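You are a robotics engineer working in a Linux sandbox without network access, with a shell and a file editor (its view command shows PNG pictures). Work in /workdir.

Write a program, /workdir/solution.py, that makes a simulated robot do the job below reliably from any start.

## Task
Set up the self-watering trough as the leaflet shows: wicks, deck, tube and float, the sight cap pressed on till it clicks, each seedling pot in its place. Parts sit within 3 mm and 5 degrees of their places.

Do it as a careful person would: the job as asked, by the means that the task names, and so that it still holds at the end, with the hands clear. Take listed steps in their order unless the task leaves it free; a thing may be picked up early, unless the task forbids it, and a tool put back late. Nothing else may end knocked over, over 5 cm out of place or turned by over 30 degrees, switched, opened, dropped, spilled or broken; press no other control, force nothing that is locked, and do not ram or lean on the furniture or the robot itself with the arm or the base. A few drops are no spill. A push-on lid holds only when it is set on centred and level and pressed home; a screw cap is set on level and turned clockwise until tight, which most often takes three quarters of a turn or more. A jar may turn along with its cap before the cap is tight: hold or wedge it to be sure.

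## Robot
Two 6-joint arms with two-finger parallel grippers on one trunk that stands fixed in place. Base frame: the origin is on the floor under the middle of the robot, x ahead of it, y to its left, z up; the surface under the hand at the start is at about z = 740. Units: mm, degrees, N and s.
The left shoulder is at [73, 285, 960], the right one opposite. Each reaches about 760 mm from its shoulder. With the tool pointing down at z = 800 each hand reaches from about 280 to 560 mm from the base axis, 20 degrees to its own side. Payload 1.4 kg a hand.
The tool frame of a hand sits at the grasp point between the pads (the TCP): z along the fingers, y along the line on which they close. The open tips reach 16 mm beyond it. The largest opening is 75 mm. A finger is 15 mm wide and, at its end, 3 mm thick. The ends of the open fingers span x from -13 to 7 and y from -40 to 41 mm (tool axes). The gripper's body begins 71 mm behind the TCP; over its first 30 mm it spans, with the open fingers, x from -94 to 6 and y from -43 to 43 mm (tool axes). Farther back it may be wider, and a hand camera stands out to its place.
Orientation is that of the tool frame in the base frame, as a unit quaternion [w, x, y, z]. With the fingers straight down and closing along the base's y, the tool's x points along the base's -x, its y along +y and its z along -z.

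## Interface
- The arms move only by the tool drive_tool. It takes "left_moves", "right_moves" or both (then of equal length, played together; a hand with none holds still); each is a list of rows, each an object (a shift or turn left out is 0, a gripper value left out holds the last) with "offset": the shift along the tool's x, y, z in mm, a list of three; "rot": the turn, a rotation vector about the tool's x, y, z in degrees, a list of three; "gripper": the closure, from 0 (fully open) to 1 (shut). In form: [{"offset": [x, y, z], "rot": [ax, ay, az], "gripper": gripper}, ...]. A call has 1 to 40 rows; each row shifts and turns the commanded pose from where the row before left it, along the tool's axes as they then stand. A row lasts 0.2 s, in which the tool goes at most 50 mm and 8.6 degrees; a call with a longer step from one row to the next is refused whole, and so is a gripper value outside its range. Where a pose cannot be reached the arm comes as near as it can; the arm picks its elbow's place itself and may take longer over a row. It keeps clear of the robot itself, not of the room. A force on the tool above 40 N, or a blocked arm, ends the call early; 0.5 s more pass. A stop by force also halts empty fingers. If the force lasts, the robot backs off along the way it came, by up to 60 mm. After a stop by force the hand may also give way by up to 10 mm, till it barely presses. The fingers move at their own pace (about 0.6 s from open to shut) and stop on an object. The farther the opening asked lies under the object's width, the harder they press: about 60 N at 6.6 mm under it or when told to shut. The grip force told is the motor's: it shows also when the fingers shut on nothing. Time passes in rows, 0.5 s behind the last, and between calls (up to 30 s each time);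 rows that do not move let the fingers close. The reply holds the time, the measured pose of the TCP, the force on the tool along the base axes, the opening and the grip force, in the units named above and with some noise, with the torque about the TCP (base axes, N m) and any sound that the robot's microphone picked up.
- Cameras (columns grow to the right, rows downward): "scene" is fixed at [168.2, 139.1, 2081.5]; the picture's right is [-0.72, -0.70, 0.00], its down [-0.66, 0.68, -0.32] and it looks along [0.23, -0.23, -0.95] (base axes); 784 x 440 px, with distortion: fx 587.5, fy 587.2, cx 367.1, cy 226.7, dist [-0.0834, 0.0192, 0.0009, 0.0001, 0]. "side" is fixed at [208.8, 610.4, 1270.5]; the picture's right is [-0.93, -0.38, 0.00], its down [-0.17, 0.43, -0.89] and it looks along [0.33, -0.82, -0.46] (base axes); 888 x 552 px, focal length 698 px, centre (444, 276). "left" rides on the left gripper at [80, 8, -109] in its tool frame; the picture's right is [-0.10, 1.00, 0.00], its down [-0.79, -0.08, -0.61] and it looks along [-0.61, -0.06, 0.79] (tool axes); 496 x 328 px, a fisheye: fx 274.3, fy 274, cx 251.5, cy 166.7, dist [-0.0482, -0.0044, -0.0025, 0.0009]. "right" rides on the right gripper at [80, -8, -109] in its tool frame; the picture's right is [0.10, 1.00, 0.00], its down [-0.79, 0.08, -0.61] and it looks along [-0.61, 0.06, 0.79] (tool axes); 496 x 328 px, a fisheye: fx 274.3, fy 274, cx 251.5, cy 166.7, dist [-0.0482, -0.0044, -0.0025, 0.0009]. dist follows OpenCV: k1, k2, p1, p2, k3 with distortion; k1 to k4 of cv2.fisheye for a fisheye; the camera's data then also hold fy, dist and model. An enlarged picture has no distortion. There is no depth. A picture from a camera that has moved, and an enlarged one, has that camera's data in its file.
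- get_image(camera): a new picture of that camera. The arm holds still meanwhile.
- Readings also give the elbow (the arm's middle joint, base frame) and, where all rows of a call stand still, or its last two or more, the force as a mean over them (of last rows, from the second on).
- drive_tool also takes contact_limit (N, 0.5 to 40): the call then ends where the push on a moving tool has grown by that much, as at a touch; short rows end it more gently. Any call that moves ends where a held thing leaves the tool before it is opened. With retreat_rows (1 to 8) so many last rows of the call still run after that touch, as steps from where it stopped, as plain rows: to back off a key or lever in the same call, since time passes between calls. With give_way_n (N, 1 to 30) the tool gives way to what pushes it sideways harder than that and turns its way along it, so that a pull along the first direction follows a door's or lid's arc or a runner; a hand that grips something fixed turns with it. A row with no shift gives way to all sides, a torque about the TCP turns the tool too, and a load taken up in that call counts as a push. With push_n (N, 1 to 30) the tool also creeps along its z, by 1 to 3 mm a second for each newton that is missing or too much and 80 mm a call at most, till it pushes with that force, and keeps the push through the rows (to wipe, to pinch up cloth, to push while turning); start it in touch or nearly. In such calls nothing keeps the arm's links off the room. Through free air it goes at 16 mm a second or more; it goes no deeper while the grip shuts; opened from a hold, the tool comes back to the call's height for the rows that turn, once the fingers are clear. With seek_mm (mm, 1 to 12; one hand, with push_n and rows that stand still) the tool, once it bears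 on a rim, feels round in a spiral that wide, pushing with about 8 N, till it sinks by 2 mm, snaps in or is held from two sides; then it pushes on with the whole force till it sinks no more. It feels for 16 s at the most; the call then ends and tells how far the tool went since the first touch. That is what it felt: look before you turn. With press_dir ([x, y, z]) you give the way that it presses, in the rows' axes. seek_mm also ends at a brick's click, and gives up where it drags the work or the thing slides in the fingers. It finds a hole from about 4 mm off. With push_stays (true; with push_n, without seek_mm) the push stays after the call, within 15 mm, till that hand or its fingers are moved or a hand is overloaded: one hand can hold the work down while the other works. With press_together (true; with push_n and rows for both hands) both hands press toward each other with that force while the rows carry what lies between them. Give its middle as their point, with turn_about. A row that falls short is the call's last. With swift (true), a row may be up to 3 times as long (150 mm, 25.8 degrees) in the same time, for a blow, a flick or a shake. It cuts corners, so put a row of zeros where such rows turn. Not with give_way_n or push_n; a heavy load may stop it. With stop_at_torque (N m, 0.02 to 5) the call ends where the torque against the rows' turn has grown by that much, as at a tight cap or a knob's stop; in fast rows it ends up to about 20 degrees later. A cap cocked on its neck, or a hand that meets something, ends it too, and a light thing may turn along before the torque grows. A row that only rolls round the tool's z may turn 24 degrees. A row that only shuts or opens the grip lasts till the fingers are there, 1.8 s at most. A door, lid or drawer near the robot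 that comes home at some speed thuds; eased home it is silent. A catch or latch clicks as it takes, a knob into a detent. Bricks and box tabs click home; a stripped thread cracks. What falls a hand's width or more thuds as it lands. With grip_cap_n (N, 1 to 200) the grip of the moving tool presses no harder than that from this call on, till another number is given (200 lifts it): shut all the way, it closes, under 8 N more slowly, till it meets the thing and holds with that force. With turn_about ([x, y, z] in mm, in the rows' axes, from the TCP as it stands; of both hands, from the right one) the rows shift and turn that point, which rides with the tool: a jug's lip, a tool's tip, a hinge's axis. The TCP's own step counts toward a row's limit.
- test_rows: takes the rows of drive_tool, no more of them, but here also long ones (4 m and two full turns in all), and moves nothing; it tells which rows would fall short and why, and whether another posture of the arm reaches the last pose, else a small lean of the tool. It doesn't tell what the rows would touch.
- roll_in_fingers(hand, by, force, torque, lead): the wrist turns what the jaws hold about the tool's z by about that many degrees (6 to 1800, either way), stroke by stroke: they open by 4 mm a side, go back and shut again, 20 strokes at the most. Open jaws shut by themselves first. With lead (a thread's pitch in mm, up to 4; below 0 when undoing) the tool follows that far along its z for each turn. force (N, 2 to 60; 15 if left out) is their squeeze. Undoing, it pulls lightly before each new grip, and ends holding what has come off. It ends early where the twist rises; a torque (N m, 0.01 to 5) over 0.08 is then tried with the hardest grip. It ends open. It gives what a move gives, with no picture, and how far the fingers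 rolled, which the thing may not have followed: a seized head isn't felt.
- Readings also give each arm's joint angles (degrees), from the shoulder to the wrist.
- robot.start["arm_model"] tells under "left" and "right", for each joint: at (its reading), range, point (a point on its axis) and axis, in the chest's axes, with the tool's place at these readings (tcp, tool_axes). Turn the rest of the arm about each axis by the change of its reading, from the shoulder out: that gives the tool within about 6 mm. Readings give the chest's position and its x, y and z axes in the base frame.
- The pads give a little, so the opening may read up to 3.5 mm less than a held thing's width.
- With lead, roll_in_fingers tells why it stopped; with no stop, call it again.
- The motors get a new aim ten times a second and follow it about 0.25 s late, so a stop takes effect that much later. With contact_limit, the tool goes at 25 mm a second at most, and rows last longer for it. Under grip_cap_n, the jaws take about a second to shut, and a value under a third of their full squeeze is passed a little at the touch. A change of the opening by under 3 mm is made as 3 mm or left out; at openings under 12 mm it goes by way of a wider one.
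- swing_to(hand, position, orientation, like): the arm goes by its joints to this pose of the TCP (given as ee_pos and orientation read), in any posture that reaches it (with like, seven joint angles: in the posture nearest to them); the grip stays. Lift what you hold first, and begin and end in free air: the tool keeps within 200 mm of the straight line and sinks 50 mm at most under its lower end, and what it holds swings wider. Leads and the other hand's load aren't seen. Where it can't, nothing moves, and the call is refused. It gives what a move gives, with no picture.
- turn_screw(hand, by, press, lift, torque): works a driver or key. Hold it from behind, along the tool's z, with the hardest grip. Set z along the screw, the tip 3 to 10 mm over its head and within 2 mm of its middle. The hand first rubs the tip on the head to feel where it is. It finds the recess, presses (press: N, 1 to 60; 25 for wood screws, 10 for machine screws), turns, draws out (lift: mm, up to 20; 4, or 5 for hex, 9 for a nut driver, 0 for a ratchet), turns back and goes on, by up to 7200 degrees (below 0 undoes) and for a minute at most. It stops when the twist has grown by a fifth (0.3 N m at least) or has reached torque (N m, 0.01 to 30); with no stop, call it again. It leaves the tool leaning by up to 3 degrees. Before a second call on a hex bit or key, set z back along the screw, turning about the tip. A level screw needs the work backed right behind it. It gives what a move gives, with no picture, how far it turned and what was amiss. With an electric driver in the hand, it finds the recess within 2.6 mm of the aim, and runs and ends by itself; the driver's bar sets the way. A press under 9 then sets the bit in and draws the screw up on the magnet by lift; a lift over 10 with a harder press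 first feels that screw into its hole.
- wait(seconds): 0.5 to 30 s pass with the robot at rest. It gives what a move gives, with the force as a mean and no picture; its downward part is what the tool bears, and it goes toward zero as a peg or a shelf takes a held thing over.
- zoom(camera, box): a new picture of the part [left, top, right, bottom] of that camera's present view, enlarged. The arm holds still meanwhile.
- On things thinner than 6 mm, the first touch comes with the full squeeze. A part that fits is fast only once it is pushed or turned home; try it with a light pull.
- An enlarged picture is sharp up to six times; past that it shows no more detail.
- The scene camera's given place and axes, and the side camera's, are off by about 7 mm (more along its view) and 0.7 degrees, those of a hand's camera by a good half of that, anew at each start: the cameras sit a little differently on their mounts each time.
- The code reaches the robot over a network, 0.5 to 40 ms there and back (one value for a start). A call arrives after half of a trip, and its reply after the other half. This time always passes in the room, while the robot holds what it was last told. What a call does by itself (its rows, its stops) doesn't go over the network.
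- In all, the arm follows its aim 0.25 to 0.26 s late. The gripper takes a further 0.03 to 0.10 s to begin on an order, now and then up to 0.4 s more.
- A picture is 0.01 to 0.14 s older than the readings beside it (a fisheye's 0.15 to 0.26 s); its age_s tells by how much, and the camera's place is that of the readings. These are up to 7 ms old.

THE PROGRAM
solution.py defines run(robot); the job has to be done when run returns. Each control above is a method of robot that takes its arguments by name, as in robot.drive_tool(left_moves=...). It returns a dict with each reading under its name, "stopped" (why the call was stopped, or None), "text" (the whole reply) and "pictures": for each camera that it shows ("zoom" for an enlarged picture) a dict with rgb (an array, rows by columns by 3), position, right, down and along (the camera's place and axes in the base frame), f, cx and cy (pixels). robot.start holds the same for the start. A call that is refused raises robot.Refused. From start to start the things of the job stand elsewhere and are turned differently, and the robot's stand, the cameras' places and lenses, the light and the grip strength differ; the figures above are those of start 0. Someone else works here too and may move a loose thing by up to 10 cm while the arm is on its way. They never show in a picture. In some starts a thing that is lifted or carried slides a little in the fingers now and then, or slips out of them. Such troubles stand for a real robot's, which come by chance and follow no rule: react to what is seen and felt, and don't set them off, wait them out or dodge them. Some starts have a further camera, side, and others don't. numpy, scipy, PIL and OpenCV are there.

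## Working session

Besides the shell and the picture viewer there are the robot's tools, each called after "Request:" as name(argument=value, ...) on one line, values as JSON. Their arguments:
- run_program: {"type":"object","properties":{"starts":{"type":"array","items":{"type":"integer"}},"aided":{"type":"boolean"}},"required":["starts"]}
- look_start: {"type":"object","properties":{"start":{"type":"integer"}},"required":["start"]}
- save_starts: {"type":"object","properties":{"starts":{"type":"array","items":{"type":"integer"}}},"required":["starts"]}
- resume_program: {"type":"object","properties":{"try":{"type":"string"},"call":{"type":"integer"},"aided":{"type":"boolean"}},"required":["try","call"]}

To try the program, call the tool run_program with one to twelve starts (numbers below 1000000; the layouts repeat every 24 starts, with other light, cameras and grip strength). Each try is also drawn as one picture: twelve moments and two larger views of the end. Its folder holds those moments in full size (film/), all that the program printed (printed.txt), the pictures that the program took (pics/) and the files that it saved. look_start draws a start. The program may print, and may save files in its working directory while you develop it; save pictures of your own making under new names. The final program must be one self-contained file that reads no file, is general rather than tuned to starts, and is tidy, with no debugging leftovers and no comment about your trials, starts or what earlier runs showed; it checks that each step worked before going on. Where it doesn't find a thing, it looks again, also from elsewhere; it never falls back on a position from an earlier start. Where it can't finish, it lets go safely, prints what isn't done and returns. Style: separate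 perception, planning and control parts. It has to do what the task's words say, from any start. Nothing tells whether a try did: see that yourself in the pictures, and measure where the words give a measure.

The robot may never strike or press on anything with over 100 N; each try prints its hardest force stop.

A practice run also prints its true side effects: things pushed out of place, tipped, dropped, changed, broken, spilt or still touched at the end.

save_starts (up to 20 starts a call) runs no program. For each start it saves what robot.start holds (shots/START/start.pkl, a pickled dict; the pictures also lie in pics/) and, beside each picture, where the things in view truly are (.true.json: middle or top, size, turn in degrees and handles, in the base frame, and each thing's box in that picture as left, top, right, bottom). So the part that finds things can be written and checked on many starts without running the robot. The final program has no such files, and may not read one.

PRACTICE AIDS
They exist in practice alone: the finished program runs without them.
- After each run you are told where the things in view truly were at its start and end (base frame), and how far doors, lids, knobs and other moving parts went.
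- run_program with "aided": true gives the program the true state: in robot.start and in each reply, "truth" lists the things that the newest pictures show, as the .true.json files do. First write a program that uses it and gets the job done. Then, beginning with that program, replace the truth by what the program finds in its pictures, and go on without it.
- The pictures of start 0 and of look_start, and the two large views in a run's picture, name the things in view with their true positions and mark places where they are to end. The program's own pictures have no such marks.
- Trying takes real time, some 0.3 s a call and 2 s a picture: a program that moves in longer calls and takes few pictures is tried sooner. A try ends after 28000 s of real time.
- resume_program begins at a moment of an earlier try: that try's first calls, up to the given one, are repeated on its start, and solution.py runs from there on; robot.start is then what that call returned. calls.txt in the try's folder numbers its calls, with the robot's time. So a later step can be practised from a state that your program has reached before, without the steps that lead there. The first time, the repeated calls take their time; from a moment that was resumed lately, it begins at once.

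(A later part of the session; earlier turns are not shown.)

```bash
cd /workdir && cat src/f_plan.py
```

```text
# ======================================================================================
# Planning: free space, the hops of a part to its seat, and the arm's ways
# ======================================================================================

FAR = 25.0          # clearances count up to this
HOP_COST = 3.0
FULL_GAP = 75.0
TRAVEL = TABLE + 110      # a travelling hand and its load stay above this height, clear of any part wherever it stands
DETOURS = ((0, 0), (35, 0), (70, 0), (0, -50), (70, -50), (35, 60), (110, 0), (110, 60), (170, 140))      # higher, farther back
TRUNK = (60, 0, 0, 112, 440, 0, 876)      # the prism round the robot's own body that the hands must stay out of


class Room:
    """The obstacles: the table, the known things and the clutter of unknown ones."""

    def __init__(self, things, clutter):
        self.prisms = [TRUNK] + [p for t in things if t.kind is not LEAFLET for p in t.kind.prisms(t.pose)]
        self.wedges = [hull(t.corners) for t in things if t.kind is LEAFLET]
        self.clutter = clutter

    def distance(self, points, table=True):
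        flat = points.reshape(-1, 3)
        d = np.minimum(flat[:, 2] - TABLE if table else np.inf, self.clutter.distance(flat))
        for planes in self.wedges:
            d = np.minimum(d, (flat @ planes[:, :3].T + planes[:, 3]).max(1))
        low = np.flatnonzero(flat[:, 2] < max(p[-1] for p in self.prisms) + 2 * FAR)
        x, y, z = flat[low].T.copy()
        for px, py, yaw, a, b, r, top in self.prisms:
            c, s = direction(yaw)[:2]
            k = np.flatnonzero((np.abs(x - px) < a * abs(c) + b * abs(s) + r + 2 * FAR)
                               & (np.abs(y - py) < a * abs(s) + b * abs(c) + r + 2 * FAR) & (z < top + 2 * FAR))
            dx, dy = x[k] - px, y[k] - py
            u, v, up = np.abs(dx * c + dy * s) - a, np.abs(dy * c - dx * s) - b, z[k] - top
            side = np.hypot(np.maximum(u, 0), np.maximum(v, 0)) + np.minimum(np.maximum(u, v), 0) - r
            apart = np.hypot(np.maximum(side, 0), np.maximum(up, 0)) + np.minimum(np.maximum(side, up), 0)
            d[low[k]] = np.minimum(d[low[k]], apart)
        return d.reshape(points.shape[:-1])

    def clearance(self, poses, balls, table=True):
        """How far the balls, carried by each of the poses, keep from everything."""
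        points = balls[:, :3] @ poses[..., :3, :3].swapaxes(-1, -2) + poses[..., None, :3, 3]
        return np.minimum((self.distance(points, table) - balls[:, 3]).min(-1), FAR)

    def arm_clearance(self, arm, q, balls):
        """The same for a hand at these joint angles; the wrist's motor and the upper arm near the camera count too."""
        poses, points, axes = arm.chain(q)
        motor = self.distance(points[..., 4, :] - 66 * axes[..., 4, :]) - 52
        camera, upper = poses[..., :3, :] @ (85, 0, -116, 1) - points[..., 1, :], unit(points[..., 2, :] - points[..., 1, :])
        beside = camera - upper * np.clip((camera * upper).sum(-1, keepdims=True), -60, arm.UPPER[2])
        return np.min([self.clearance(poses, balls), motor, np.linalg.norm(beside, axis=-1) - 78], axis=0)


class Site:
    """Where a part is taken or left: its pose, how high it must rise from there, and the fingers' play round it."""

    def __init__(self, pose, rise=30.0, play=6.0, penalty=0.0, seat=None, drop=0.0):
        self.pose, self.rise, self.play, self.penalty, self.seat, self.drop = pose, rise, play, penalty, seat, drop

    def spins(self, kind):
        """The part's poses that look alike here."""
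        if not kind.round:
            return self.pose[None]
        if self.pose[2, 2] > 0.7:
            return self.pose @ frame(about(2, np.arange(0, 360, 10) - heading(self.pose[:3, 0])))
        return self.pose @ frame(about(2, heading(self.pose[2, :2]) + np.arange(0, 360, 12)))


class Seat:
    """A part's place in the thing that guides it there.

    `gates` are the heights over that place at which the part's foot meets an opening;
    `drops` are the heights at which it may be let go, each with a penalty.
    """

    def __init__(self, guide, x, z, gates, rise, play, drops):
        self.guide, self.local, self.gates = guide, frame(None, (x, 0, z)), gates
        self.rise, self.play, self.drops = rise, play, drops

    @property
    def pose(self):
        return self.guide.pose @ self.local

    def sites(self):
        return [Site(shifted(self.pose, drop * UP), self.rise - drop, self.play, penalty, self, drop) for drop, penalty in self.drops]

    def outline(self, thing):
        """Points round the held part and what shows the place that it is to enter."""
        if self.guide.kind is TROUGH:
            return self.guide.corners
        mouth = [apply(self.pose, ring_points(thing.kind.radius + 12, self.gates[0] + dz, n=8)) for dz in (-20, 0)]
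        return np.vstack([thing.corners, *mouth])

    def offset(self, thing):
        """How far the part's foot, or either end of a long part, is off to the side."""
        feet = np.array([(0, 0, 0)] if thing.kind.round else [(-125, 0, 0), (125, 0, 0)])
        return np.hypot(*(apply(inv(self.pose) @ thing.pose, feet) - feet).T[:2]).max()

    def lean(self, thing):
        return angle_between(self.pose[:3, 2], thing.pose[:3, 2])

    def height(self, thing):
        return (inv(self.pose) @ thing.pose)[2, 3]

    def holds(self, thing):
        """Whether the part sits in this place."""
        middle = apply(inv(self.pose) @ thing.pose, thing.kind.shape.centre) - thing.kind.shape.centre
        return np.linalg.norm(middle) < 3.0 and self.lean(thing) < (5.0 if thing.kind.round else 1.5)


class Hop:
    """One pick and place: the hand, its grasp, the two sites and the tool's poses there."""

    def __init__(self, hand, grasp, source, target, take, leave):
        self.hand, self.grasp, self.source, self.target, self.take, self.leave = hand, grasp, source, target, take, leave


def opening(grasp, site):
    return min(grasp.width + 2 * site.play, FULL_GAP)


def hold_costs(room, arm, poses, gap, rise):
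    """How awkward each of the tool poses is, from 0 to infinity (blocked or out of reach)."""
    cost = np.full(poses.shape[:-2], np.inf)
    q, slack = arm.solve(poses)
    slack = np.minimum(slack, arm.solve(shifted(poses, np.multiply.outer(rise, UP)))[1])
    roll = np.arcsin(np.clip(poses[..., 2, 1], -1, 1)) / DEG
    ok = (slack > 2.5) & (poses[..., 2, 2] < -0.3) & (np.abs(roll) < 30)
    if ok.any():
        clear = room.arm_clearance(arm, q[ok], hand_balls(gap))
        awkward = (np.maximum(9 - clear, 0) / 3.5) ** 2 + (np.maximum(9 - slack[ok], 0) / 4) ** 2 + (roll[ok] / 15) ** 2
        awkward += 8 * np.maximum(1.5 - clear, 0) + (q[ok][:, 4] / 45) ** 2 + (q[ok][:, 5] / 130) ** 2
        cost[ok] = np.where(clear > -3, awkward, np.inf)
    return cost


def site_costs(room, options, kind, sites):
    """For each site and each option (hand, grasp): the least cost of holding the part there, and the tool's pose for it."""
    costs, poses = np.full((len(sites), len(options)), np.inf), np.zeros((len(sites), len(options), 4, 4))
    spins = [site.spins(kind) for site in sites]
    for key in {(len(s), site.play) for s, site in zip(spins, sites)}:
        group = [i for i, site in enumerate(sites) if (len(spins[i]), site.play) == key]
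        parts, rise = np.array([spins[i] for i in group]), np.array([[sites[i].rise] for i in group])
        for k, (hand, grasp) in enumerate(options):
            tools = parts @ grasp.pose
            cost = hold_costs(room, hand.arm, tools, opening(grasp, sites[group[0]]), rise)
            best = np.arange(len(group)), cost.argmin(1)
            costs[group, k], poses[group, k] = cost[best] + grasp.penalty / 2, tools[best]
    return costs + np.array([site.penalty for site in sites]).reshape(-1, 1), poses


def resting_sites(room, kind, lying, nearest):
    """Free places on the table, not nearer to the robot than x = `nearest`, where a part can wait."""
    spots = np.array([(x, y, TABLE) for x in np.arange(nearest, 620, 25) for y in range(-600, 601, 25)], float)
    spots = spots[room.clutter.on_table(spots[:, None] + ring_points(35, 0, n=8)).all(1)]
    turns = [np.eye(3)] if kind.round else about(2, np.arange(0, 360, 15))
    if lying:
        turns = about(2, np.arange(0, 360, 30)) @ about(1, 90)
    sites = []
    for R in turns:
        poses = frame(R, spots + lying * (UP * kind.radius - R[:, 2] * kind.height / 2))
        footprint = apply(frame(R), kind.corners()) + poses[:, None, :3, 3]
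        clear = room.clearance(poses, kind.balls(), table=False) * room.clutter.on_table(footprint).all(1)
        chosen = []
        for i in np.argsort(-clear, kind="stable"):
            if clear[i] > (20 if kind.round else 10) and all(np.abs(spots[i] - spots[j]).max() > (70 if lying else 45) for j in chosen):
                chosen.append(i)
        sites += [Site(poses[i], penalty=((FAR - clear[i]) / 12) ** 2 + 3 * (kind is FLOAT and not lying)) for i in chosen]
    return sites


def sources_of(room, thing):
    """The thing's site; one that lies, and whose ends are alike, counts both ways round."""
    poses = [thing.pose] + [thing.kind.turned_round(thing.pose)] * int(thing.kind.reversible and thing.lying)
    rises = np.arange(30.0, 100, 10)
    free = room.clearance(shifted(thing.pose, np.outer(rises, UP)), thing.kind.balls(), table=False) > 3
    return [Site(pose, rises[free.argmax()], play, (7 - play) / 3) for pose in poses for play in (7.0, 4.0)]


def best_route(room, options, kind, sources, targets, stops=()):
    """The cheapest hops from a source to a target, by way of up to three of the stops: (cost, hops)."""
    sites = [*sources, *stops, *targets]
    costs, poses = site_costs(room, options, kind, sites)
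    total = np.r_[np.zeros(len(sources)), np.full(len(sites) - len(sources), np.inf)]
    routes, best = [[] for _ in sites], (np.inf, [])
    for _ in range(4 if stops else 1):
        taking = total[:, None] + costs
        taking[len(sites) - len(targets):] = np.inf
        origin = taking.argmin(0)
        leaving = taking.min(0) + costs + HOP_COST
        total, option = leaving.min(1), leaving.argmin(1)
        routes = [routes[origin[k]] + [Hop(*options[k], sites[origin[k]], sites[i], poses[origin[k], k], poses[i, k])]
                  for i, k in enumerate(option)]
        end = len(sites) - len(targets) + total[-len(targets):].argmin()
        if total[end] < best[0]:
            best = total[end], routes[end]
    return best


def climb(arm, q, level, pull):
    """Joint angles on a straight way up to a height, drawn back by `pull` or as far as the arm's reach needs."""
    pose = arm.pose(q)
    inward = unit((arm.base - pose[:3, 3]) * (1, 1, 0))
    for back in range(pull, pull + 160, 10):
        shift = max(level - pose[2, 3], 0) * UP + back * inward
        path, slack = arm.solve(shifted(pose, np.outer(np.linspace(0, 1, 2 + int(np.linalg.norm(shift) / 20)), shift)))
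        if slack.min() > min(slack[0], 3) - 0.5:
            return path
    return q[None]


def find_way(room, arm, start, goal, balls):
    """Joint angles from start to goal: the lowest way that keeps clear, or else the one that keeps clearest."""
    ways, ends = [], arm.pose([start, goal])
    hang = max(pose[2, 3] - (apply(pose, balls[:, :3])[:, 2] - balls[:, 3]).min() for pose in ends)
    direct = [(0, 0)] * int(np.linalg.norm((ends[0] - ends[1])[:2, 3]) < 70)
    for level, pull in direct + [(TRAVEL + hang + up, pull) for up, pull in DETOURS]:
        up, down = climb(arm, start, level, pull), climb(arm, goal, level, pull)[::-1]
        across = np.linspace(up[-1], down[0], 2 + int(np.abs(up[-1] - down[0]).max() / 3))
        path = np.vstack([up, across, down])
        clear, tips = room.arm_clearance(arm, path, balls), arm.pose(path)[:, :3, 3]
        along = np.r_[0, np.cumsum(np.linalg.norm(np.diff(tips, axis=0), axis=1))]
        wanted = np.minimum(FAR - 1, np.minimum(clear[0] + 0.2 * along, clear[-1] + 0.2 * (along[-1] - along)) - 2)
        ways.append((min((clear - wanted).min(), 0), path))
    return max(ways, key=lambda way: way[0])[1]


def hover_pose(room, arm, pose, rise, balls):
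    """A pose above a grasp from which the hand's camera sees the part: a tilted hand also stands back."""
    back = -pose[:3, 2] * (1, 1, 0) * (pose[2, 0] < 0)
    poses = shifted(pose, np.array([up * UP + share * rise * back for up in (rise, rise + 25, 30) for share in (0.9, 0.5, 0)]))
    q, slack = arm.solve(poses)
    worth = np.minimum(room.arm_clearance(arm, q, balls), 12) - 100 * (slack < 1) - 0.5 * np.arange(len(poses))
    return poses[worth.argmax()]


class Planner:
    """Decides what to move next so that a part gets to its seat."""

    GOOD = 2 * HOP_COST + 2

    def __init__(self, bench, hands):
        self.bench, self.hands = bench, hands

    def room(self, *without):
        return Room(self.bench.standing(without), self.bench.clutter)

    def options(self, kind):
        return list(itertools.product(self.hands, kind.grasps))

    def stops(self, room, thing, lying=False):
        """Free places for the thing to stand; also to lie, if it lies already or that is asked for."""
        ways = (True, False) if thing.kind.round and (lying or thing.lying) else (False,)
        return [site for way in ways for site in resting_sites(room, thing.kind, way, self.bench.clutter.front + 45)]

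    def route(self, thing, targets, *without, direct=False):
        room, options = self.room(thing, *without), self.options(thing.kind)
        cost, hops = best_route(room, options, thing.kind, sources_of(room, thing), targets)
        if cost > self.GOOD and not direct:
            cost, hops = best_route(room, options, thing.kind, sources_of(room, thing), targets, self.stops(room, thing))
        return cost, hops

    def next_hop(self, things, targets):
        """Which of the things (or what is in its way) to move, and how: (thing, hop), or None."""
        thing = min(things, key=lambda t: self.route(t, targets, direct=True)[0]) if len(things) > 1 else things[0]
        cost, hops = self.route(thing, targets)
        if cost > self.GOOD + HOP_COST:
            movable = [t for t in self.bench.standing([thing]) if t.state == "loose" and t.kind.grasps and t.kind is not FLOAT]
            free_cost, free_hops = self.route(thing, targets, *movable)
            blockers = [t for t in movable if self._margin([t], free_hops) < 6]
            if blockers and free_cost + 1.5 * HOP_COST * len(blockers) < cost:
                cost_away, blocker, away = min((self._clearing(t, thing, free_hops) for t in blockers), key=lambda r: r[0])
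                if free_cost + cost_away < cost:
                    return blocker, away[0]
        return (thing, hops[0]) if hops else None

    def placing(self, thing, hand, sites):
        """The best of the sites for a part as it sits in the hand, and the tool's pose there; None if there is none."""
        grasp = Grasp(np.eye(3), 0, hand.gap, 0)
        grasp.pose = inv(thing.local)
        costs, poses = site_costs(self.room(), [(hand, grasp)], thing.kind, sites)
        return (sites[costs.argmin()], poses[costs.argmin(), 0]) if np.isfinite(costs).any() else None

    def viewpoints(self, hands, points, distance, *without):
        """Up to three (hand, tool pose) from which a hand's camera sees the points, from different sides; the best first."""
        room, target, views = self.room(), points.mean(0), []
        turn, tilt, slope, farther = np.array(list(itertools.product(
            (0, 45, -45, 90, -90), range(-15, 60, 5), (0.45, 0.2), (1, 1.2, 1.45)))).T
        for hand in hands:
            R = tool_rotation(heading(target - hand.arm.base) + turn, tilt)
            sights = unit(R[:, :, 2] - slope[:, None] * R[:, :, 0])
            eyes = target - sights * distance * farther[:, None]
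            poses = frame(R, eyes - R @ hand.camera.local[:3, 3])
            q, slack = hand.arm.solve(poses)
            costs = (np.arccos(-sights[:, 2]) / DEG / 35) ** 2 + np.abs(turn) / 120 + 2 * farther - 2 * slope + (q[:, 4] / 45) ** 2
            good = np.flatnonzero(slack > 5)
            good = good[np.argsort(costs[good])[:120]]
            views += [(costs[i] + 8 * self.bench.hidden_share(points, eyes[i], without), sights[i], hand, poses[i])
                      for i in good[room.arm_clearance(hand.arm, q[good], hand_balls(FULL_GAP)) >= FAR]]
        chosen = []
        for view in sorted(views, key=lambda v: v[0]):
            if len(chosen) < 3 and all(angle_between(view[1], other[1]) > 20 for other in chosen):
                chosen.append(view)
        return [view[2:] for view in chosen]

    def search_places(self, thing):
        """Where to look for a lost thing: where it was last, at the trough, and then all over the table."""
        grid = np.array([(x, y, TABLE) for x in range(330, 760, 140) for y in range(-640, 641, 160)], float)
        known = [(*t.middle[:2], TABLE) for t in (thing, self.bench.trough) if t.middle[2] > TABLE]
        first = np.array(known[0] if known else grid.mean(0))
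        ends = [apply(self.bench.trough.pose, (x, 0, 0)) for x in (-60, 60) if self.bench.trough.state == "loose"]
        return [first] + sorted([*ends, *grid], key=lambda p: np.linalg.norm(p - first) - 200 * any(p is end for end in ends))

    def _margin(self, things, hops):
        """How far the hands keep from the things at the ends of the hops."""
        room = Room(things, self.bench.clutter)
        return min([room.clearance(pose, hand_balls(opening(hop.grasp, site)), table=False)
                    for hop in hops for pose, site in ((hop.take, hop.source), (hop.leave, hop.target))], default=FAR)

    def _clearing(self, blocker, thing, hops):
        """The cheapest way to set a blocker aside: (cost, blocker, hops)."""
        room = self.room(blocker)
        busy = np.vstack([apply(pose, [(0, 0, 0), (85, 0, -116), (-50, 0, -76)]) for hop in hops for pose in (hop.take, hop.leave)]
                         + [apply(self.bench.trough.pose, [(x, 0, 0) for x in (-100, 0, 100)])])
        sites = resting_sites(room, blocker.kind, blocker.lying, self.bench.clutter.front + 45)
        for site in sites:
            apart = np.linalg.norm((busy - site.pose[:3, 3])[:, :2], axis=1).min()
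            site.penalty += (max(170 - apart, 0) / 40) ** 2 + (np.linalg.norm(site.pose[:3, 3] - blocker.middle) / 300) ** 2
        cost, away = best_route(room, self.options(blocker.kind), blocker.kind, sources_of(room, blocker), sites) if sites else (np.inf, [])
        return cost, blocker, away
```

```bash
cd /workdir && cat src/i_handle.py src/j_job.py
```

```text
# ======================================================================================
# Control: taking, carrying and placing parts
# ======================================================================================

class Trouble(Exception):
    """A step didn't go as planned; the bench has to be looked over again."""


class Handler:
    """Carries out hops, checking each stage by sight and touch."""

    def __init__(self, bench, eyes, planner, hands):
        self.bench, self.eyes, self.planner, self.hands = bench, eyes, planner, hands

    # ---- travelling

    def balls(self, hand):
        balls = hand_balls(hand.gap)
        if hand.held:
            part = hand.held.kind.balls()
            balls = np.vstack([balls, np.c_[apply(hand.held.local, part[:, :3]), part[:, 3]]])
        return balls

    def swing(self, hand, q, gap=None):
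        """Travels to the joint angles through free air."""
        room = self.planner.room()
        for _ in range(3):
            way = find_way(room, hand.arm, hand.joints, q, self.balls(hand))
            arrived = hand.follow(way[1:], 25 if hand.held else 35, gap)
            self.check_grip(hand)
            if arrived:
                return
            hand.go(shifted(hand.pose, 15 * UP))
        raise Trouble("the arm doesn't get through")

    def travel(self, hand, pose, gap=None):
        for other in self.hands:
            if other is not hand:
                self.park(other)
        self.swing(hand, hand.arm.solve(pose)[0], gap)
        hand.settle(pose, 4, 1)

    def park(self, hand):
        if np.abs(hand.joints - hand.parked).max() > 8:
            self.swing(hand, hand.parked)

    def check_grip(self, hand):
        if hand.held and hand.gap < hand.held_gap - 4:
            thing, hand.held = hand.held, None
            thing.lose()
            raise Trouble(f"the {thing.kind.name} slipped out of the fingers")

    # ---- looking

    def look_over(self, hand, thing):
        """Measures a loose thing and its neighbours from where the hand is; tells what `Eyes.measure` tells of the thing."""
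        near = [t for t in self.bench.neighbours(thing.middle, 110) if t is not thing]
        for t in near + [thing]:
            t.doubt(t.shake() / 8)
        view, missing = self.eyes.picture(hand, [thing], 80), []
        for t in near:
            seen = self.eyes.measure(hand, view, self.bench.landmark if t is self.bench.trough else t)
            if seen is False and not t.rechecked and t.in_full_view(hand.camera, view):
                missing.append(t)
            t.rechecked = t in missing or (t.rechecked and not seen)
        if self.bench.either_way(thing) and not thing.sighted:
            self.eyes.check_ends(hand, view, thing)
        seen = self.eyes.measure(hand, view, self.bench.landmark if thing is self.bench.trough else thing)
        if seen:
            thing.sighted = hand.registered = True
        if missing:
            raise Trouble(f"the {missing[0].kind.name} may have been moved")
        return seen

    def sight(self, hands, thing):
        """Makes sure from a safe height that a loose thing is where it is thought to be."""
        for hand, pose in self.planner.viewpoints(hands, thing.corners, 260, thing)[:2]:
            self.travel(hand, pose, FULL_GAP)
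            if not hand.registered:
                self.eyes.find_fingers(hand)
            if self.look_over(hand, thing):
                return
        thing.refute()
        raise Trouble(f"the {thing.kind.name} isn't where it was")

    def search(self, thing, seats=()):
        """Looks with the hands' cameras for a thing that the scene camera doesn't show."""
        guesses = [shifted(seat.pose, up * UP) for seat in seats for up in (0, 10)]
        for n, point in enumerate(self.planner.search_places(thing)):
            within = 110 if thing.kind.round else 160
            for hand, pose in self.planner.viewpoints(self.hands, ring_points(60, 15, n=8) + point, 2.6 * within)[:2 if n < 3 else 1]:
                self.travel(hand, pose, FULL_GAP)
                if self.eyes.search(hand, thing, point, within, guesses):
                    return
        raise Trouble(f"the {thing.kind.name} is nowhere to be seen")

    def measure_held(self, hand):
        thing = hand.held
        thing.doubt(thing.shake() / 100)
        if self.eyes.measure(hand, self.eyes.picture(hand, [thing], 8), thing) is False:
            raise Trouble(f"the {thing.kind.name} isn't seen in the fingers")

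    # ---- taking

    def hover(self, thing, hop):
        """Brings the open hand over the thing; tells whether it sees it from there."""
        gap, rise = opening(hop.grasp, hop.source), max(thing.top - hop.take[2, 3] + 30, 45)
        pose = hover_pose(self.planner.room(), hop.hand.arm, hop.take, rise, hand_balls(gap))
        self.travel(hop.hand, pose, min(gap + 20, FULL_GAP))
        return self.look_over(hop.hand, thing)

    def approach(self, thing, hop):
        """Looks at the thing with the hand that is to take it."""
        if not (hop.hand.registered and self.hover(thing, hop)):
            self.sight([hop.hand], thing)

    def take(self, thing, hop):
        hand, kind, gap = hop.hand, thing.kind, opening(hop.grasp, hop.source)
        grasp, rise = inv(thing.pose) @ hop.take, max(thing.top - hop.take[2, 3] + 20, 20)
        away = twist_between(hand.pose, hop.take)
        if np.linalg.norm(away[3:]) > 12 * DEG or np.linalg.norm(away[:3]) > 1.5 * rise + 60:
            self.hover(thing, hop)
        above = shifted(thing.pose @ grasp, rise * UP)
        hand.go(shifted(above, max(hand.pose[2, 3] - above[2, 3], 0) * UP), above, gap=gap)
        for height in (rise, 0):
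            seen = self.eyes.measure(hand, self.eyes.picture(hand, [thing], 8), thing)
            if seen is False and height:
                raise Trouble(f"the {kind.name} isn't where it was")
            if seen is None:
                self.look_over(hand, thing)
            hand.settle(shifted(thing.pose @ grasp, height * UP), 1.2)
            hand.settle(thing.pose @ grasp, 1.2)
        hand.close(kind.squeeze)
        if not -4 < hand.gap - hop.grasp.width < 3:
            hand.open(gap)
            hand.go(above)
            thing.sighted = False
            thing.refute()
            raise Trouble(f"the fingers didn't close well on the {kind.name}")
        thing.grip(hand.tool, hop.grasp)
        hand.held, hand.held_gap = thing, hand.gap
        hand.go(shifted(hand.pose, hop.source.rise * UP))
        self.check_grip(hand)

    # ---- setting down

    def holding_at(self, hand, pose):
        """The tool's pose that brings the held part to a pose; a round part keeps its present spin."""
        thing = hand.held
        if thing.kind.round:
            pose = frame(turn_onto(thing.pose[:3, 2], pose[:3, 2]) @ thing.pose[:3, :3], pose[:3, 3])
        return pose @ inv(thing.local)

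    def carry(self, hand, sites):
        """Takes the held part to a place above the best of the sites, and tells which; None if none will do."""
        placing = self.planner.placing(hand.held, hand, sites)
        if placing:
            self.travel(hand, shifted(placing[1], placing[0].rise * UP))
        return placing and placing[0]

    def release(self, hand, site):
        thing, hand.held = hand.held, None
        hand.open(min(hand.gap + 2 * site.play + 1, FULL_GAP))
        hand.go(shifted(hand.pose, max(thing.top - hand.pose[2, 3] + 25, 25) * UP), step=8)

    def set_down(self, hand, site):
        """Lowers the held part onto the table and lets it go."""
        thing = hand.held
        self.eyes.measure(hand, self.eyes.picture(hand, [thing], 8), thing)
        hand.settle(self.holding_at(hand, shifted(site.pose, 5 * UP)), 0.8)
        hand.settle(self.holding_at(hand, shifted(site.pose, -0.5 * UP)), 0.8, 2)
        self.check_grip(hand)
        if thing.pose[2, 3] > site.pose[2, 3] + 9:
            raise Trouble(f"something is under the {thing.kind.name}")
        thing.rest(shifted(site.pose, (thing.pose - site.pose)[:3, 3] * (1, 1, 0)), 3, 4)
        self.release(hand, site)

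    def put_aside(self, hand):
        """Sets the held part down at any free place."""
        site = self.carry(hand, self.planner.stops(self.planner.room(), hand.held)) or self.carry(
            hand, self.planner.stops(self.planner.room(), hand.held, lying=True))
        if not site:
            raise Trouble(f"there is no place for the {hand.held.kind.name}")
        self.set_down(hand, site)

    # ---- inserting

    def hold_over(self, hand, seat, height):
        return self.holding_at(hand, shifted(seat.pose, height * UP))

    def look_in(self, hand, seat):
        self.check_grip(hand)
        view = hand.camera.look_at(seat.outline(hand.held), 8)
        for thing in dict.fromkeys((self.bench.landmark, seat.guide, hand.held)):
            self.eyes.measure(hand, view, thing)

    def align(self, hand, seat, height):
        """Holds the part `height` over its seat, looking and correcting until it is about centred there."""
        for _ in range(4):
            hand.settle(self.hold_over(hand, seat, height), 1.0, 3, hand.held.local[:3, 3])
            self.look_in(hand, seat)
            if seat.offset(hand.held) < 2 and seat.lean(hand.held) < 1.5:
                return

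    def lower(self, hand, seat, height, width=0.0):
        """Centres the part and lowers it gently to a height over its seat; tells whether it got there.

        With a `width` it bears on what it meets, and feels round in a spiral that wide.
        """
        goal = self.hold_over(hand, seat, height)
        spiral = [shifted(goal, direction(30 * i) * width * np.sqrt(i / 32)) for i in range(1, 33)] + [goal]
        hand.go(shifted(goal, (hand.pose - goal)[2, 3] * UP), goal, *spiral * bool(width), step=3, touching=True)
        self.check_grip(hand)
        return hand.pose[2, 3] - goal[2, 3] < 3

    def enter(self, hand, seat, height):
        """Leads the part's foot through an opening; where it meets the rim, it feels for the way in."""
        for width in (2.0, 3.0, 4.0):
            self.align(hand, seat, height + 3)
            if self.lower(hand, seat, height - 6):
                return
            self.look_in(hand, seat)
            if self.lower(hand, seat, height - 7, width):
                return
            self.look_in(hand, seat)
            hand.go(self.hold_over(hand, seat, height + 3))
        raise Trouble(f"the {hand.held.kind.name} doesn't go in")

    def leaning(self, hand, seat, way, out, height, lean):
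        """The tool's pose that holds the part's foot `out` mm to one side of its seat, and leans the part that way."""
        return self.holding_at(hand, frame(rot(np.cross(UP, way) * lean * DEG), seat.pose[:3, 3] + out * way + height * UP))

    def hook(self, hand, seat):
        """Works the cap's tight mouth onto the tube: its low side catches the rim, and it is righted while drawn against it."""
        cap, ahead = hand.held, heading(hand.pose[:3, 2] - hand.pose[:3, 0])
        ways = [direction(ahead + turn) for turn in (0, 180, 90, -90)]
        poses = np.array([self.leaning(hand, seat, way, 3, CAP_DEPTH, 15) for way in ways])
        way = ways[np.argmin(hold_costs(self.planner.room(), hand.arm, poses, hand.gap, 5) + (0, 1, 3, 3))]
        at = functools.partial(self.leaning, hand, seat, way)
        for out, over in ((3, 1), (4.5, 0), (2, 0.5), (6, -1)):
            for _ in range(2):
                hand.settle(at(out, CAP_DEPTH + 6, 15), 0.8, 3, cap.local[:3, 3])
                self.look_in(hand, seat)
            hand.go(at(out, CAP_DEPTH + over, 15), step=3, touching=True)
            hand.bear([(at(0, CAP_DEPTH + over, 15), 0 * UP), (at(1 - out, CAP_DEPTH + over - 0.5, 15), -0.7 * way)], cap.local[:3, 3])
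            hand.bear([(at(-2, CAP_DEPTH - 1, 10), -0.7 * way - UP), (at(-2, CAP_DEPTH - 3, 5), -0.7 * way - 2 * UP),
                       (at(-1, 2, 0), -0.3 * way - 3 * UP)], cap.local[:3, 3])
            self.look_in(hand, seat)
            if seat.height(cap) < CAP_DEPTH - 3 and seat.offset(cap) < 7 and seat.lean(cap) < 6:
                return
            hand.go(shifted(hand.pose, (CAP_DEPTH + 7 - seat.height(cap)) * UP))
        raise Trouble("the sight cap doesn't go onto the tube")

    def press(self, hand, seat):
        """Presses the cap down, harder each time, till it clicks."""
        clicks = hand.clicks
        self.hook(hand, seat)
        for force in (14, 20, 26, 32, 32):
            pose = self.hold_over(hand, seat, seat.height(hand.held))
            hand.bear([(pose, -f * UP) for f in (3, force, force, 0)], hand.held.local[:3, 3])
            self.look_in(hand, seat)
            if hand.clicks > clicks:
                return
        if seat.height(hand.held) > 2:
            raise Trouble("the sight cap doesn't go home")
        print("The sight cap is pressed home, but no click was heard.")

    def insert(self, hand, site):
        """Leads the held part through its seat's openings, one after the other, and lets it go there."""
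        thing, seat, landmark = hand.held, site.seat, self.bench.landmark
        self.measure_held(hand)
        self.bench.trough.doubt(self.bench.trough.shake() / 8)
        if self.eyes.measure(hand, self.eyes.picture(hand, [landmark], 10), landmark) is False:
            raise Trouble("the trough isn't where it was")
        for height in seat.gates:
            if height > site.drop:
                self.enter(hand, seat, height)
        if thing.kind is CAP:
            self.press(hand, seat)
        elif seat.height(thing) > site.drop + 2:
            self.lower(hand, seat, site.drop)
        thing.seat(seat)
        self.release(hand, site)
        self.inspect([hand], thing)

    def sits(self, hand, view, thing):
        """Whether the picture shows the part in its place."""
        for guide in dict.fromkeys((self.bench.landmark, thing.place.guide)):
            if guide is not thing:
                self.eyes.measure(hand, view, guide)
        return self.eyes.measure(hand, view, thing) and thing.place.holds(thing)

    def inspect(self, hands, thing):
        """Looks, if need be from several sides, at whether a part that was let go sits in its place."""
        for hand, pose in self.planner.viewpoints(hands, thing.corners, 200, thing):
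            self.travel(hand, pose)
            if self.sits(hand, self.eyes.picture(hand, [thing], 60 if thing.kind.round else 15), thing):
                return
            thing.seat(thing.place)
        if thing.kind is not CAP:      # its click has shown that it is home
            thing.lose()
            raise Trouble(f"the {thing.kind.name} doesn't sit right")

    def review(self, things):
        """Checks in one picture that the things still sit in their places, and looks closer where it doesn't show that."""
        for hand, pose in self.planner.viewpoints(self.hands, np.vstack([t.corners for t in things]), 260, *things)[:1]:
            self.travel(hand, pose)
            view = self.eyes.picture(hand, [self.bench.trough, *things], 10)
            things = [t for t in things if not self.sits(hand, view, t)]
        for thing in things:
            thing.seat(thing.place)
            self.inspect(self.hands, thing)


# ======================================================================================
# The job
# ======================================================================================

def leaflet_steps(b):
    """The steps in the leaflet's order, each as (parts, their seats)."""
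    wick_seats = [Seat(b.trough, x, FLOOR, [10], 62, 2.5, ((0, 0), (4, 1), (7, 3))) for x in WICK_SEATS]
    steps = [(b.wicks, wick_seats),
             ([b.deck], [Seat(b.trough, 0, LEDGE, [12], 24, 5, ((0, 0),))]),
             ([b.tube], [Seat(b.deck, TUBE_SEAT, FLOOR - LEDGE, [45.6, 10], 62, 4, ((0, 0), (4, 1)))]),
             ([b.float], [Seat(b.tube, 0, 0, [70], 80, 4, ((4, 0), (10, 0.5)))]),
             ([b.cap], [Seat(b.tube, 0, 70 - CAP_DEPTH, [26], 36, 4, ((0, 0),))])]
    for colour in ("yellow", "pink", "blue"):
        drops = ((1, 0), (5, 0.7), (10, 1.5), (17, 3))
        steps.append(([b.pots[colour]], [Seat(b.deck, POT_SEATS[colour], -26, [30], 40, 2.5, drops)]))
    return steps


class Job:
    """Works through the steps, and starts afresh from what it sees whenever something has gone wrong."""

    PATIENCE = 32          # for one part: each pick or place takes 1 of it, each trouble 4

    def __init__(self, robot):
        self.bench = Bench()
        self.hands = [Hand(robot, side, self.bench.belief) for side in ("left", "right")]
        self.eyes = Eyes(robot, self.bench, self.hands)
        self.planner = Planner(self.bench, self.hands)
        self.handler = Handler(self.bench, self.eyes, self.planner, self.hands)
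        self.steps, self.failures = leaflet_steps(self.bench), (Trouble, robot.Refused, np.linalg.LinAlgError)
        self.hop, self.surveyed, self.deliveries = None, False, 0

    def prepare(self):
        """Measures how the hands' cameras sit, and clears the scene camera's view."""
        for hand in self.hands:
            for gap in (FULL_GAP, 40):
                hand.open(gap)
                self.eyes.find_fingers(hand)
            hand.follow([hand.parked])

    def survey(self):
        for hand in self.hands:
            self.handler.park(hand)
        self.eyes.survey()
        self.surveyed = True

    def find_trough(self):
        trough = self.bench.trough
        if trough.state == "lost":
            self.handler.search(trough)
            self.survey()
        self.handler.sight([min(self.hands, key=lambda hand: np.linalg.norm(hand.arm.base - trough.middle))], trough)
        self.eyes.map_clutter()

    def fetch(self, things, seats):
        """Picks up one of the things, or what is in its way."""
        if all(thing.state == "lost" for thing in things):
            self.handler.search(things[0], seats)
        things, seen = [thing for thing in things if thing.state == "loose"], set()
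        while True:
            plan = self.planner.next_hop(things, [site for seat in seats for site in seat.sites()])
            if not plan:
                raise Trouble(f"there is no way to bring the {things[0].kind.name} to its place")
            thing, self.hop = plan
            if (thing, self.hop.hand) in seen:
                self.deliveries = 0
                return self.handler.take(thing, self.hop)
            self.handler.approach(thing, self.hop)
            seen.add((thing, self.hop.hand))

    def deliver(self, hand):
        """Brings the held part to where its hop ends; where that fails again and again, it is set down to be taken anew."""
        self.deliveries += 1
        target = self.hop.target
        hopeful = self.bench.trough.sighted and self.deliveries <= (2 if target.seat else 1)
        site = hopeful and self.handler.carry(hand, target.seat.sites() if target.seat else [target])
        if not site:
            self.handler.put_aside(hand)
        elif site.seat:
            self.handler.insert(hand, site)
        else:
            self.handler.set_down(hand, site)

    def open_steps(self):
        """The parts and the free seats of the steps that aren't done."""
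        steps = [([t for t in things if t.state != "seated"],
                  [seat for seat in seats if not any(t.state == "seated" and t.place is seat for t in things)])
                 for things, seats in self.steps]
        return [(things, seats) for things, seats in steps if seats]

    def advance(self):
        """Does what is to be done next; tells whether the job is finished."""
        if not self.surveyed:
            self.survey()
        holders, steps = [hand for hand in self.hands if hand.held], self.open_steps()
        if holders:
            self.deliver(holders[0])
        elif self.bench.trough.state == "lost" or not self.bench.trough.sighted:
            self.find_trough()
        elif steps:
            self.fetch(*steps[0])
        else:
            self.handler.review([*self.bench.pots.values(), self.bench.cap])
            return True
        return False

    def work(self):
        patience, fewest = self.PATIENCE, np.inf
        while patience > 0:
            try:
                if self.advance():
                    return
                patience -= 1
            except self.failures as trouble:
                print("Looking again:", trouble)
                patience, self.surveyed = patience - 4, False
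            left = sum(len(seats) for _, seats in self.open_steps())
            if left < fewest:
                patience, fewest = self.PATIENCE, left

    def finish(self):
        """Lets go of what is still held, draws the hands back and tells how the job stands."""
        for hand in self.hands:
            for action in (self.handler.put_aside, self.handler.put_aside, self.handler.park):
                try:
                    if hand.held or action == self.handler.park:
                        action(hand)
                except self.failures as trouble:
                    print("While clearing up:", trouble)
        left = [thing.kind.name for things, _ in self.open_steps() for thing in things]
        print("Not done: " + ", ".join(left) if left else "The trough is set up.")


def run(robot):
    job = Job(robot)
    job.prepare()
    try:
        job.work()
    finally:
        job.finish()
```

```bash
cd /workdir && cat dev/log.py dev/vm.py dev/ed.py dev/build.py; ls runs/025_start4 | head -30
```

```text
import pickle as _pk, time as _time, traceback as _tb, io as _io, zlib as _zl, base64 as _b64
np.set_printoptions(precision=2,suppress=True,linewidth=200)
_F=open('out.txt','w'); _S=dict(n=0,calls=0,truth=[],job=None,t0=_time.time())
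def P(*a): print(*a,file=_F,flush=True)
def _dg(d): return d/np.r_[1,1,1,DEG,DEG,DEG]
_fit=fit_shape
def fit_shape(view,shape,T,cov,screens=()):
    f=_fit(view,shape,T,cov,screens); l=_S.get('last')
    if not l or not l[-1] or (f and f.count>=14 and f.score>l[-1].score+0.04): _S['last']=(view,shape,T,cov,screens,f)
    return f
_measure=Eyes.measure
def _m(self,hand,view,thing):
    _S['last']=None; before=thing.pose; T0,c0=self.belief.expect(hand.camera,thing); r=_measure(self,hand,view,thing)
    if _S['last']:
        _,shape,T,cov,screens,f=_S['last']; _S['n']+=1; n=_S['n']
        d=(hand.camera.pose[:3,:3]@(f.pose[:3,3]-T0[:3,3])) if f else None
        P(f"  m{n} c{view.call} {thing.kind.name}/{thing.state} {r}",f"n{f.count} found {f.found:.2f} score {f.score:.2f} sur {f.surprise(T0,c0):.0f} d {d} lean {angle_between(f.pose[:3,2],T0[:3,2]):.1f} at {thing.pose[:3,3].round()}" if f else '')
        _pk.dump(dict(call=view.call,f=view.f,centre=view.centre,kind=thing.kind.name,T=T,cov=cov,fit=f and f.pose,gap=hand.gap,cam=hand.camera.pose,tool=hand.pose,
            screens=[(next((t.kind.name for t in self.bench.things if t.kind.screen is s),'hand'),p,g) for s,p,g in screens]),_M); _M.flush()
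    else: P(f"  m- c{view.call} {thing.kind.name}/{thing.state} None")
    return r
_M=open('meas.pkl','wb')
Eyes.measure=_m
_zoom=Camera.zoom
def _z(self,*a):
    v=_zoom(self,*a); v.call=_S['calls']; open('zooms.txt','a').write(f'{v.call}\n'); return v
Camera.zoom=_z
def _trace(cls,name,fmt=lambda *a,**k:'',after=None):
    if not hasattr(cls,name): return
    f=getattr(cls,name)
    def g(self,*a,**k):
        if fmt: P(f"{name} [c{_S['calls']} {_time.time()-_S['t0']:.0f}s]",fmt(self,*a,**k))
        r=f(self,*a,**k)
        if after: P(f"   {name} c{_S['calls']} ->",r,after(self,*a,**k))
        return r
    setattr(cls,name,g)
def _tl(T): return f"az {heading(-T[:3,0]):.0f} tilt {-np.arctan2(T[2,0],-T[2,2])/DEG:.0f} at {T[:3,3].round()}"
def _rel(seat,thing):
    T=inv(seat.pose)@thing.pose; return f"rel {seat.pose[:3,:3]@T[:3,3]} off {seat.offset(thing):.2f} lean {seat.lean(thing):.1f}"
_trace(Handler,'approach',lambda s,t,h:f"{t.kind.name} {h.hand.side} {_tl(h.take)} -> {_tl(h.leave)} {'seat' if h.target.seat else 'stop'}")
_trace(Handler,'take',lambda s,t,h:f"{t.kind.name} {h.hand.side} {_tl(h.take)} w {h.grasp.width} play {h.source.play}",lambda s,t,h:f"gap {h.hand.gap} slip {_dg(twist_between(inv(h.grasp.pose),t.local))}")
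_trace(Handler,'insert',lambda s,h,si:f"{_tl(h.pose)} drop {si.drop:.0f} gap {h.gap}")
_trace(Handler,'set_down',lambda s,h,si:f"{_tl(h.pose)} gap {h.gap}")
_trace(Handler,'look_in',None,lambda s,h,se:_rel(se,h.held))
_trace(Handler,'lower',None,lambda s,h,se,z,w=0:f"to {z} w{w} {_rel(se,h.held)} F {h.force}")
_trace(Hand,'bear',None,lambda s,st,p:f"load {st[-1][1]} miss {apply(s.pose,p)-apply(st[-1][0],p)} turn {_dg(twist_between(st[-1][0],s.pose))[3:]} F {s.force}")
_trace(Handler,'sits',None,lambda s,h,v,t:f"{t.kind.name} {_rel(t.place,t)}")
_trace(Eyes,'find_fingers',None,lambda s,h:h.side)
_trace(Handler,'sight',lambda s,h,t:t.kind.name)
_trace(Eyes,'search',None,lambda s,h,t,p,*a:f'{t.kind.name} round {p} at {t.middle} axis {t.pose[:3,2]}')
_trace(Handler,'release',lambda s,h,si:f"F {h.force}")
_trace(Eyes,'survey',after=lambda s:[t.kind.name for t in s.bench.things if t.state=='lost'])
_settle=Hand.settle
def _st(self,pose,*a,**k):
    c=_S['calls']; r=_settle(self,pose,*a,**k); d=twist_between(self.pose,pose)
    P(f"    settle {_S['calls']-c} left {self.pose[:3,:3]@d[:3]} {np.linalg.norm(d[3:])/DEG:.1f} F {self.force}")
    return r
Hand.settle=_st
_D=open('drive.pkl','wb')
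_drive=Hand.drive
def _dr(self,path,*a,**k):
    q0=self.arm.solve(self.tool.told)[0]; r=_drive(self,path,*a,**k)
    _pk.dump(dict(call=_S['calls'],side=self.side,q0=q0,goal=path[-1],n=len(path),told=self.tool.told,aim=self.aim,lead=self.lead.state.copy(),force=self.force,torque=self.reply[self.side+'_torque'],k=k),_D); _D.flush()
    if not r and not self.reply['stopped']: P('   SHORT',_S['calls'],self.reply['text'][-300:])
    return r
Hand.drive=_dr
class _Rob:
    def __init__(s,r): s.r=r; s.start=r.start; s.Refused=r.Refused
    def __getattr__(s,n):
        def call(**k):
            _S['calls']+=1; r=getattr(s.r,n)(**k)
            if r.get('stopped'): P('   STOP',_S['calls'],r['stopped'])
            odd=[l for l in r['text'].split('\n') if not l.startswith(('time:','left_','right_','chest ','left joints','right joints','stops so far')) and l.strip()]
            if odd and n!='zoom': P('   TEXT',_S['calls'],odd)
            if r.get('truth'): _S['truth']=r['truth']
            return r
        return call
_KINDS={k.name:k for k in (TROUGH,LEAFLET,BLOCK,WICK,DECK,TUBE,FLOAT,CAP,*POTS.values())}
_CLS={c.__name__:c for c in list(globals().values()) if isinstance(c,type)}
class _Pk(_pk.Pickler):
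    def persistent_id(s,o):
        if isinstance(o,Kind): return ('kind',o.name)
        if isinstance(o,_Rob): return ('rob',)
        if isinstance(o,type) and _CLS.get(o.__name__) is o and o.__module__==Job.__module__: return ('cls',o.__name__)
        if isinstance(o,View): return ('view',o.f,o.centre,o.told,o.size)
        if o is _S['rob'].Refused: return ('refused',)
        if isinstance(o,np.ndarray) and o.size>1e6 and o.dtype==np.float32: return ('field',np.minimum(o,250).astype(np.uint8).tobytes(),o.shape)
        if isinstance(o,np.ndarray) and o.ndim==3 and o.dtype==np.uint8: return ('pic',o.shape)
class _Un(_pk.Unpickler):
    def persistent_load(s,p):
        if p[0]=='field': return np.frombuffer(p[1],np.uint8).reshape(p[2]).astype(np.float32)
        if p[0]=='refused': return _S['rob'].Refused
        if p[0]=='view':
            v=View.__new__(View); v.f,v.centre,v.told,v.size=p[1:]; return v
        if p[0]=='pic': return np.zeros(p[1],np.uint8)
        return {'kind':lambda:_KINDS[p[1]],'rob':lambda:_S['rob'],'cls':lambda:_CLS[p[1]],'none':lambda:None}[p[0]]()
def checkpoint(tag):
    b=_io.BytesIO(); _Pk(b).dump((_S['job'],_S['calls'])); open(f"ck{_S['calls']}",'wb').write(_zl.compress(b.getvalue())); P('CHECKPOINT',_S['calls'],tag)
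def _ck(cls,name):
    f=getattr(cls,name)
    def g(self,*a,**k):
        checkpoint(name); return f(self,*a,**k)
    setattr(cls,name,g)
_ck(Job,'advance')
_init=Job.__init__
def _ji(self,robot): _init(self,robot); _S['job']=self
Job.__init__=_ji
_run=run
_print=print
def print(*a,**k):
    if 'file' not in k: _print('!!',*a,file=_F,flush=True)
    _print(*a,**k)
STATE=None
def resumed(job): job.work(); job.finish()
def run(robot):
    _S['rob']=_Rob(robot)
    try:
        if STATE:
            _S['job'],_S['calls']=_Un(_io.BytesIO(_zl.decompress(_b64.b64decode(STATE)))).load(); resumed(_S['job'])
        else: _run(_S['rob'])
    except Exception: P(_tb.format_exc()); _print(_tb.format_exc()[-400:])
    P('END',_S['calls'],round(_time.time()-_S['t0']),'s, cpu',round(_time.process_time()))
from lib import *
def stream(p):
    f=open(p,'rb'); L=[]
    while True:
        try: L.append(pickle.load(f))
        except EOFError: return L
KINDS={k.name:k for k in (TROUGH,LEAFLET,BLOCK,WICK,DECK,TUBE,FLOAT,CAP,*POTS.values())}
def rundir(r): return sorted(glob.glob(f'/workdir/runs/{r}*'))[0]
def getview(run,call):
    d=rundir(run); calls=[int(l.split()[0]) for l in open(d+'/calls.txt') if 'zoom' in l]; files=sorted(glob.glob(d+'/pics/*_zoom.png'),key=lambda f:int(os.path.basename(f).split('_')[0]))
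    if os.path.exists(d+'/zooms.txt'): calls=[int(x) for x in open(d+'/zooms.txt')]
    p=files[calls.index(call)-len(calls)][:-4]; j=json.load(open(p+'.json')); j['rgb']=cv2.imread(p+'.png')[:,:,::-1].copy(); return View(j)
def scr(m): return [(hand_shape(round(m['gap']*2)/2) if n=='hand' else KINDS[n].screen,p,g) for n,p,g in m['screens']]
def meas(run): return stream(rundir(run)+'/meas.pkl')
if __name__=='__main__':
    run=sys.argv[1]; M=meas(run); ims=[]
    for c in sys.argv[2:]:
        raw=c.endswith('r'); c=int(c.rstrip('r')); v=getview(run,c); im=draw(v,[],gain=1.4)
        for m in M:
            if m['call']==c and not raw:
                for T,col in((m['T'],(255,120,0)),(m['fit'],(0,255,0))):
                    if T is not None:
                        for p in Samples(v,KINDS[m['kind']].shape,T,scr(m)).pixels: cv2.circle(im,tuple(np.round(p*16).astype(int)),18,col,-1,cv2.LINE_AA,4)
        cv2.putText(im,str(c),(5,18),0,0.6,(0,255,255),2); ims.append(im)
    grid(ims,min(3,len(ims)))
def sub(p,a,b):
    p='/workdir/'+p; s=open(p).read(); assert s.count(a)==1,(p,a,s.count(a)); open(p,'w').write(s.replace(a,b))
def between(p,a,b,new):
    p='/workdir/'+p; s=open(p).read(); i=s.index(a); j=s.index(b,i) if b else len(s); open(p,'w').write(s[:i]+new+s[j:])
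import glob,sys,base64,os
src=''.join(open(f).read() for f in sorted(glob.glob('/workdir/src/*.py')))
for f in sys.argv[1:]:
    src+='\n\n'+(f"STATE={base64.b64encode(open(f,'rb').read())!r}" if os.path.basename(f).startswith('ck') else open(f).read())
open('/workdir/solution.py','w').write(src.rstrip()+'\n'); compile(src,'s','exec')
calls.txt
ck10
ck122
ck135
ck151
ck162
ck18
ck181
ck197
ck216
ck238
ck24
ck258
ck278
ck301
ck320
ck336
ck345
ck35
ck378
ck411
ck424
ck434
ck453
ck46
ck463
ck476
ck487
ck509
ck521
```

```bash
cd /workdir && grep -n "!!\|STOP\|SHORT\|TEXT\|END" runs/025_start4/out.txt | cut -c1-200; sed -n '/deck/,$p' runs/025_start4/out.txt | grep -n "" | sed -n 1,10p | cut -c1-220
```

```text
40:!! Looking again: the wick isn't where it was
67:!! Looking again: the wick isn't where it was
94:!! Looking again: the wick isn't where it was
121:!! Looking again: the wick isn't where it was
285:!! Looking again: the deck doesn't sit right
336:!! Looking again: the deck doesn't sit right
387:!! Looking again: the deck doesn't sit right
446:!! Looking again: the deck doesn't sit right
547:!! Looking again: the tube doesn't go in
595:!! Looking again: the tube doesn't go in
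718:   TEXT 504 ['heard: snap']
857:!! The trough is set up.
858:END 612 1204 s, cpu 154
1:  m- c20 deck/loose None
2:  m- c20 parts block/loose None
3:  m5 c20 sight cap/loose True n62 found 0.79 score 0.46 sur 8 d [-0.12 -1.36 -0.44] lean 2.3 at [ 469. -134.  755.]
4:  m- c20 wick/loose None
5:  m- c20 wick/loose None
6:sight [c20 111s] wick
7:    settle 0 left [ 0.33 -1.38 -2.9 ] 0.3 F [ 0.7 -0.1 -0.6]
8:  m6 c22 trough/loose True n136 found 0.90 score 0.63 sur 1 d [-0.5  -2.44 -1.02] lean 0.3 at [557. -83. 740.]
9:  m- c22 deck/loose None
10:  m- c22 parts block/loose None
```

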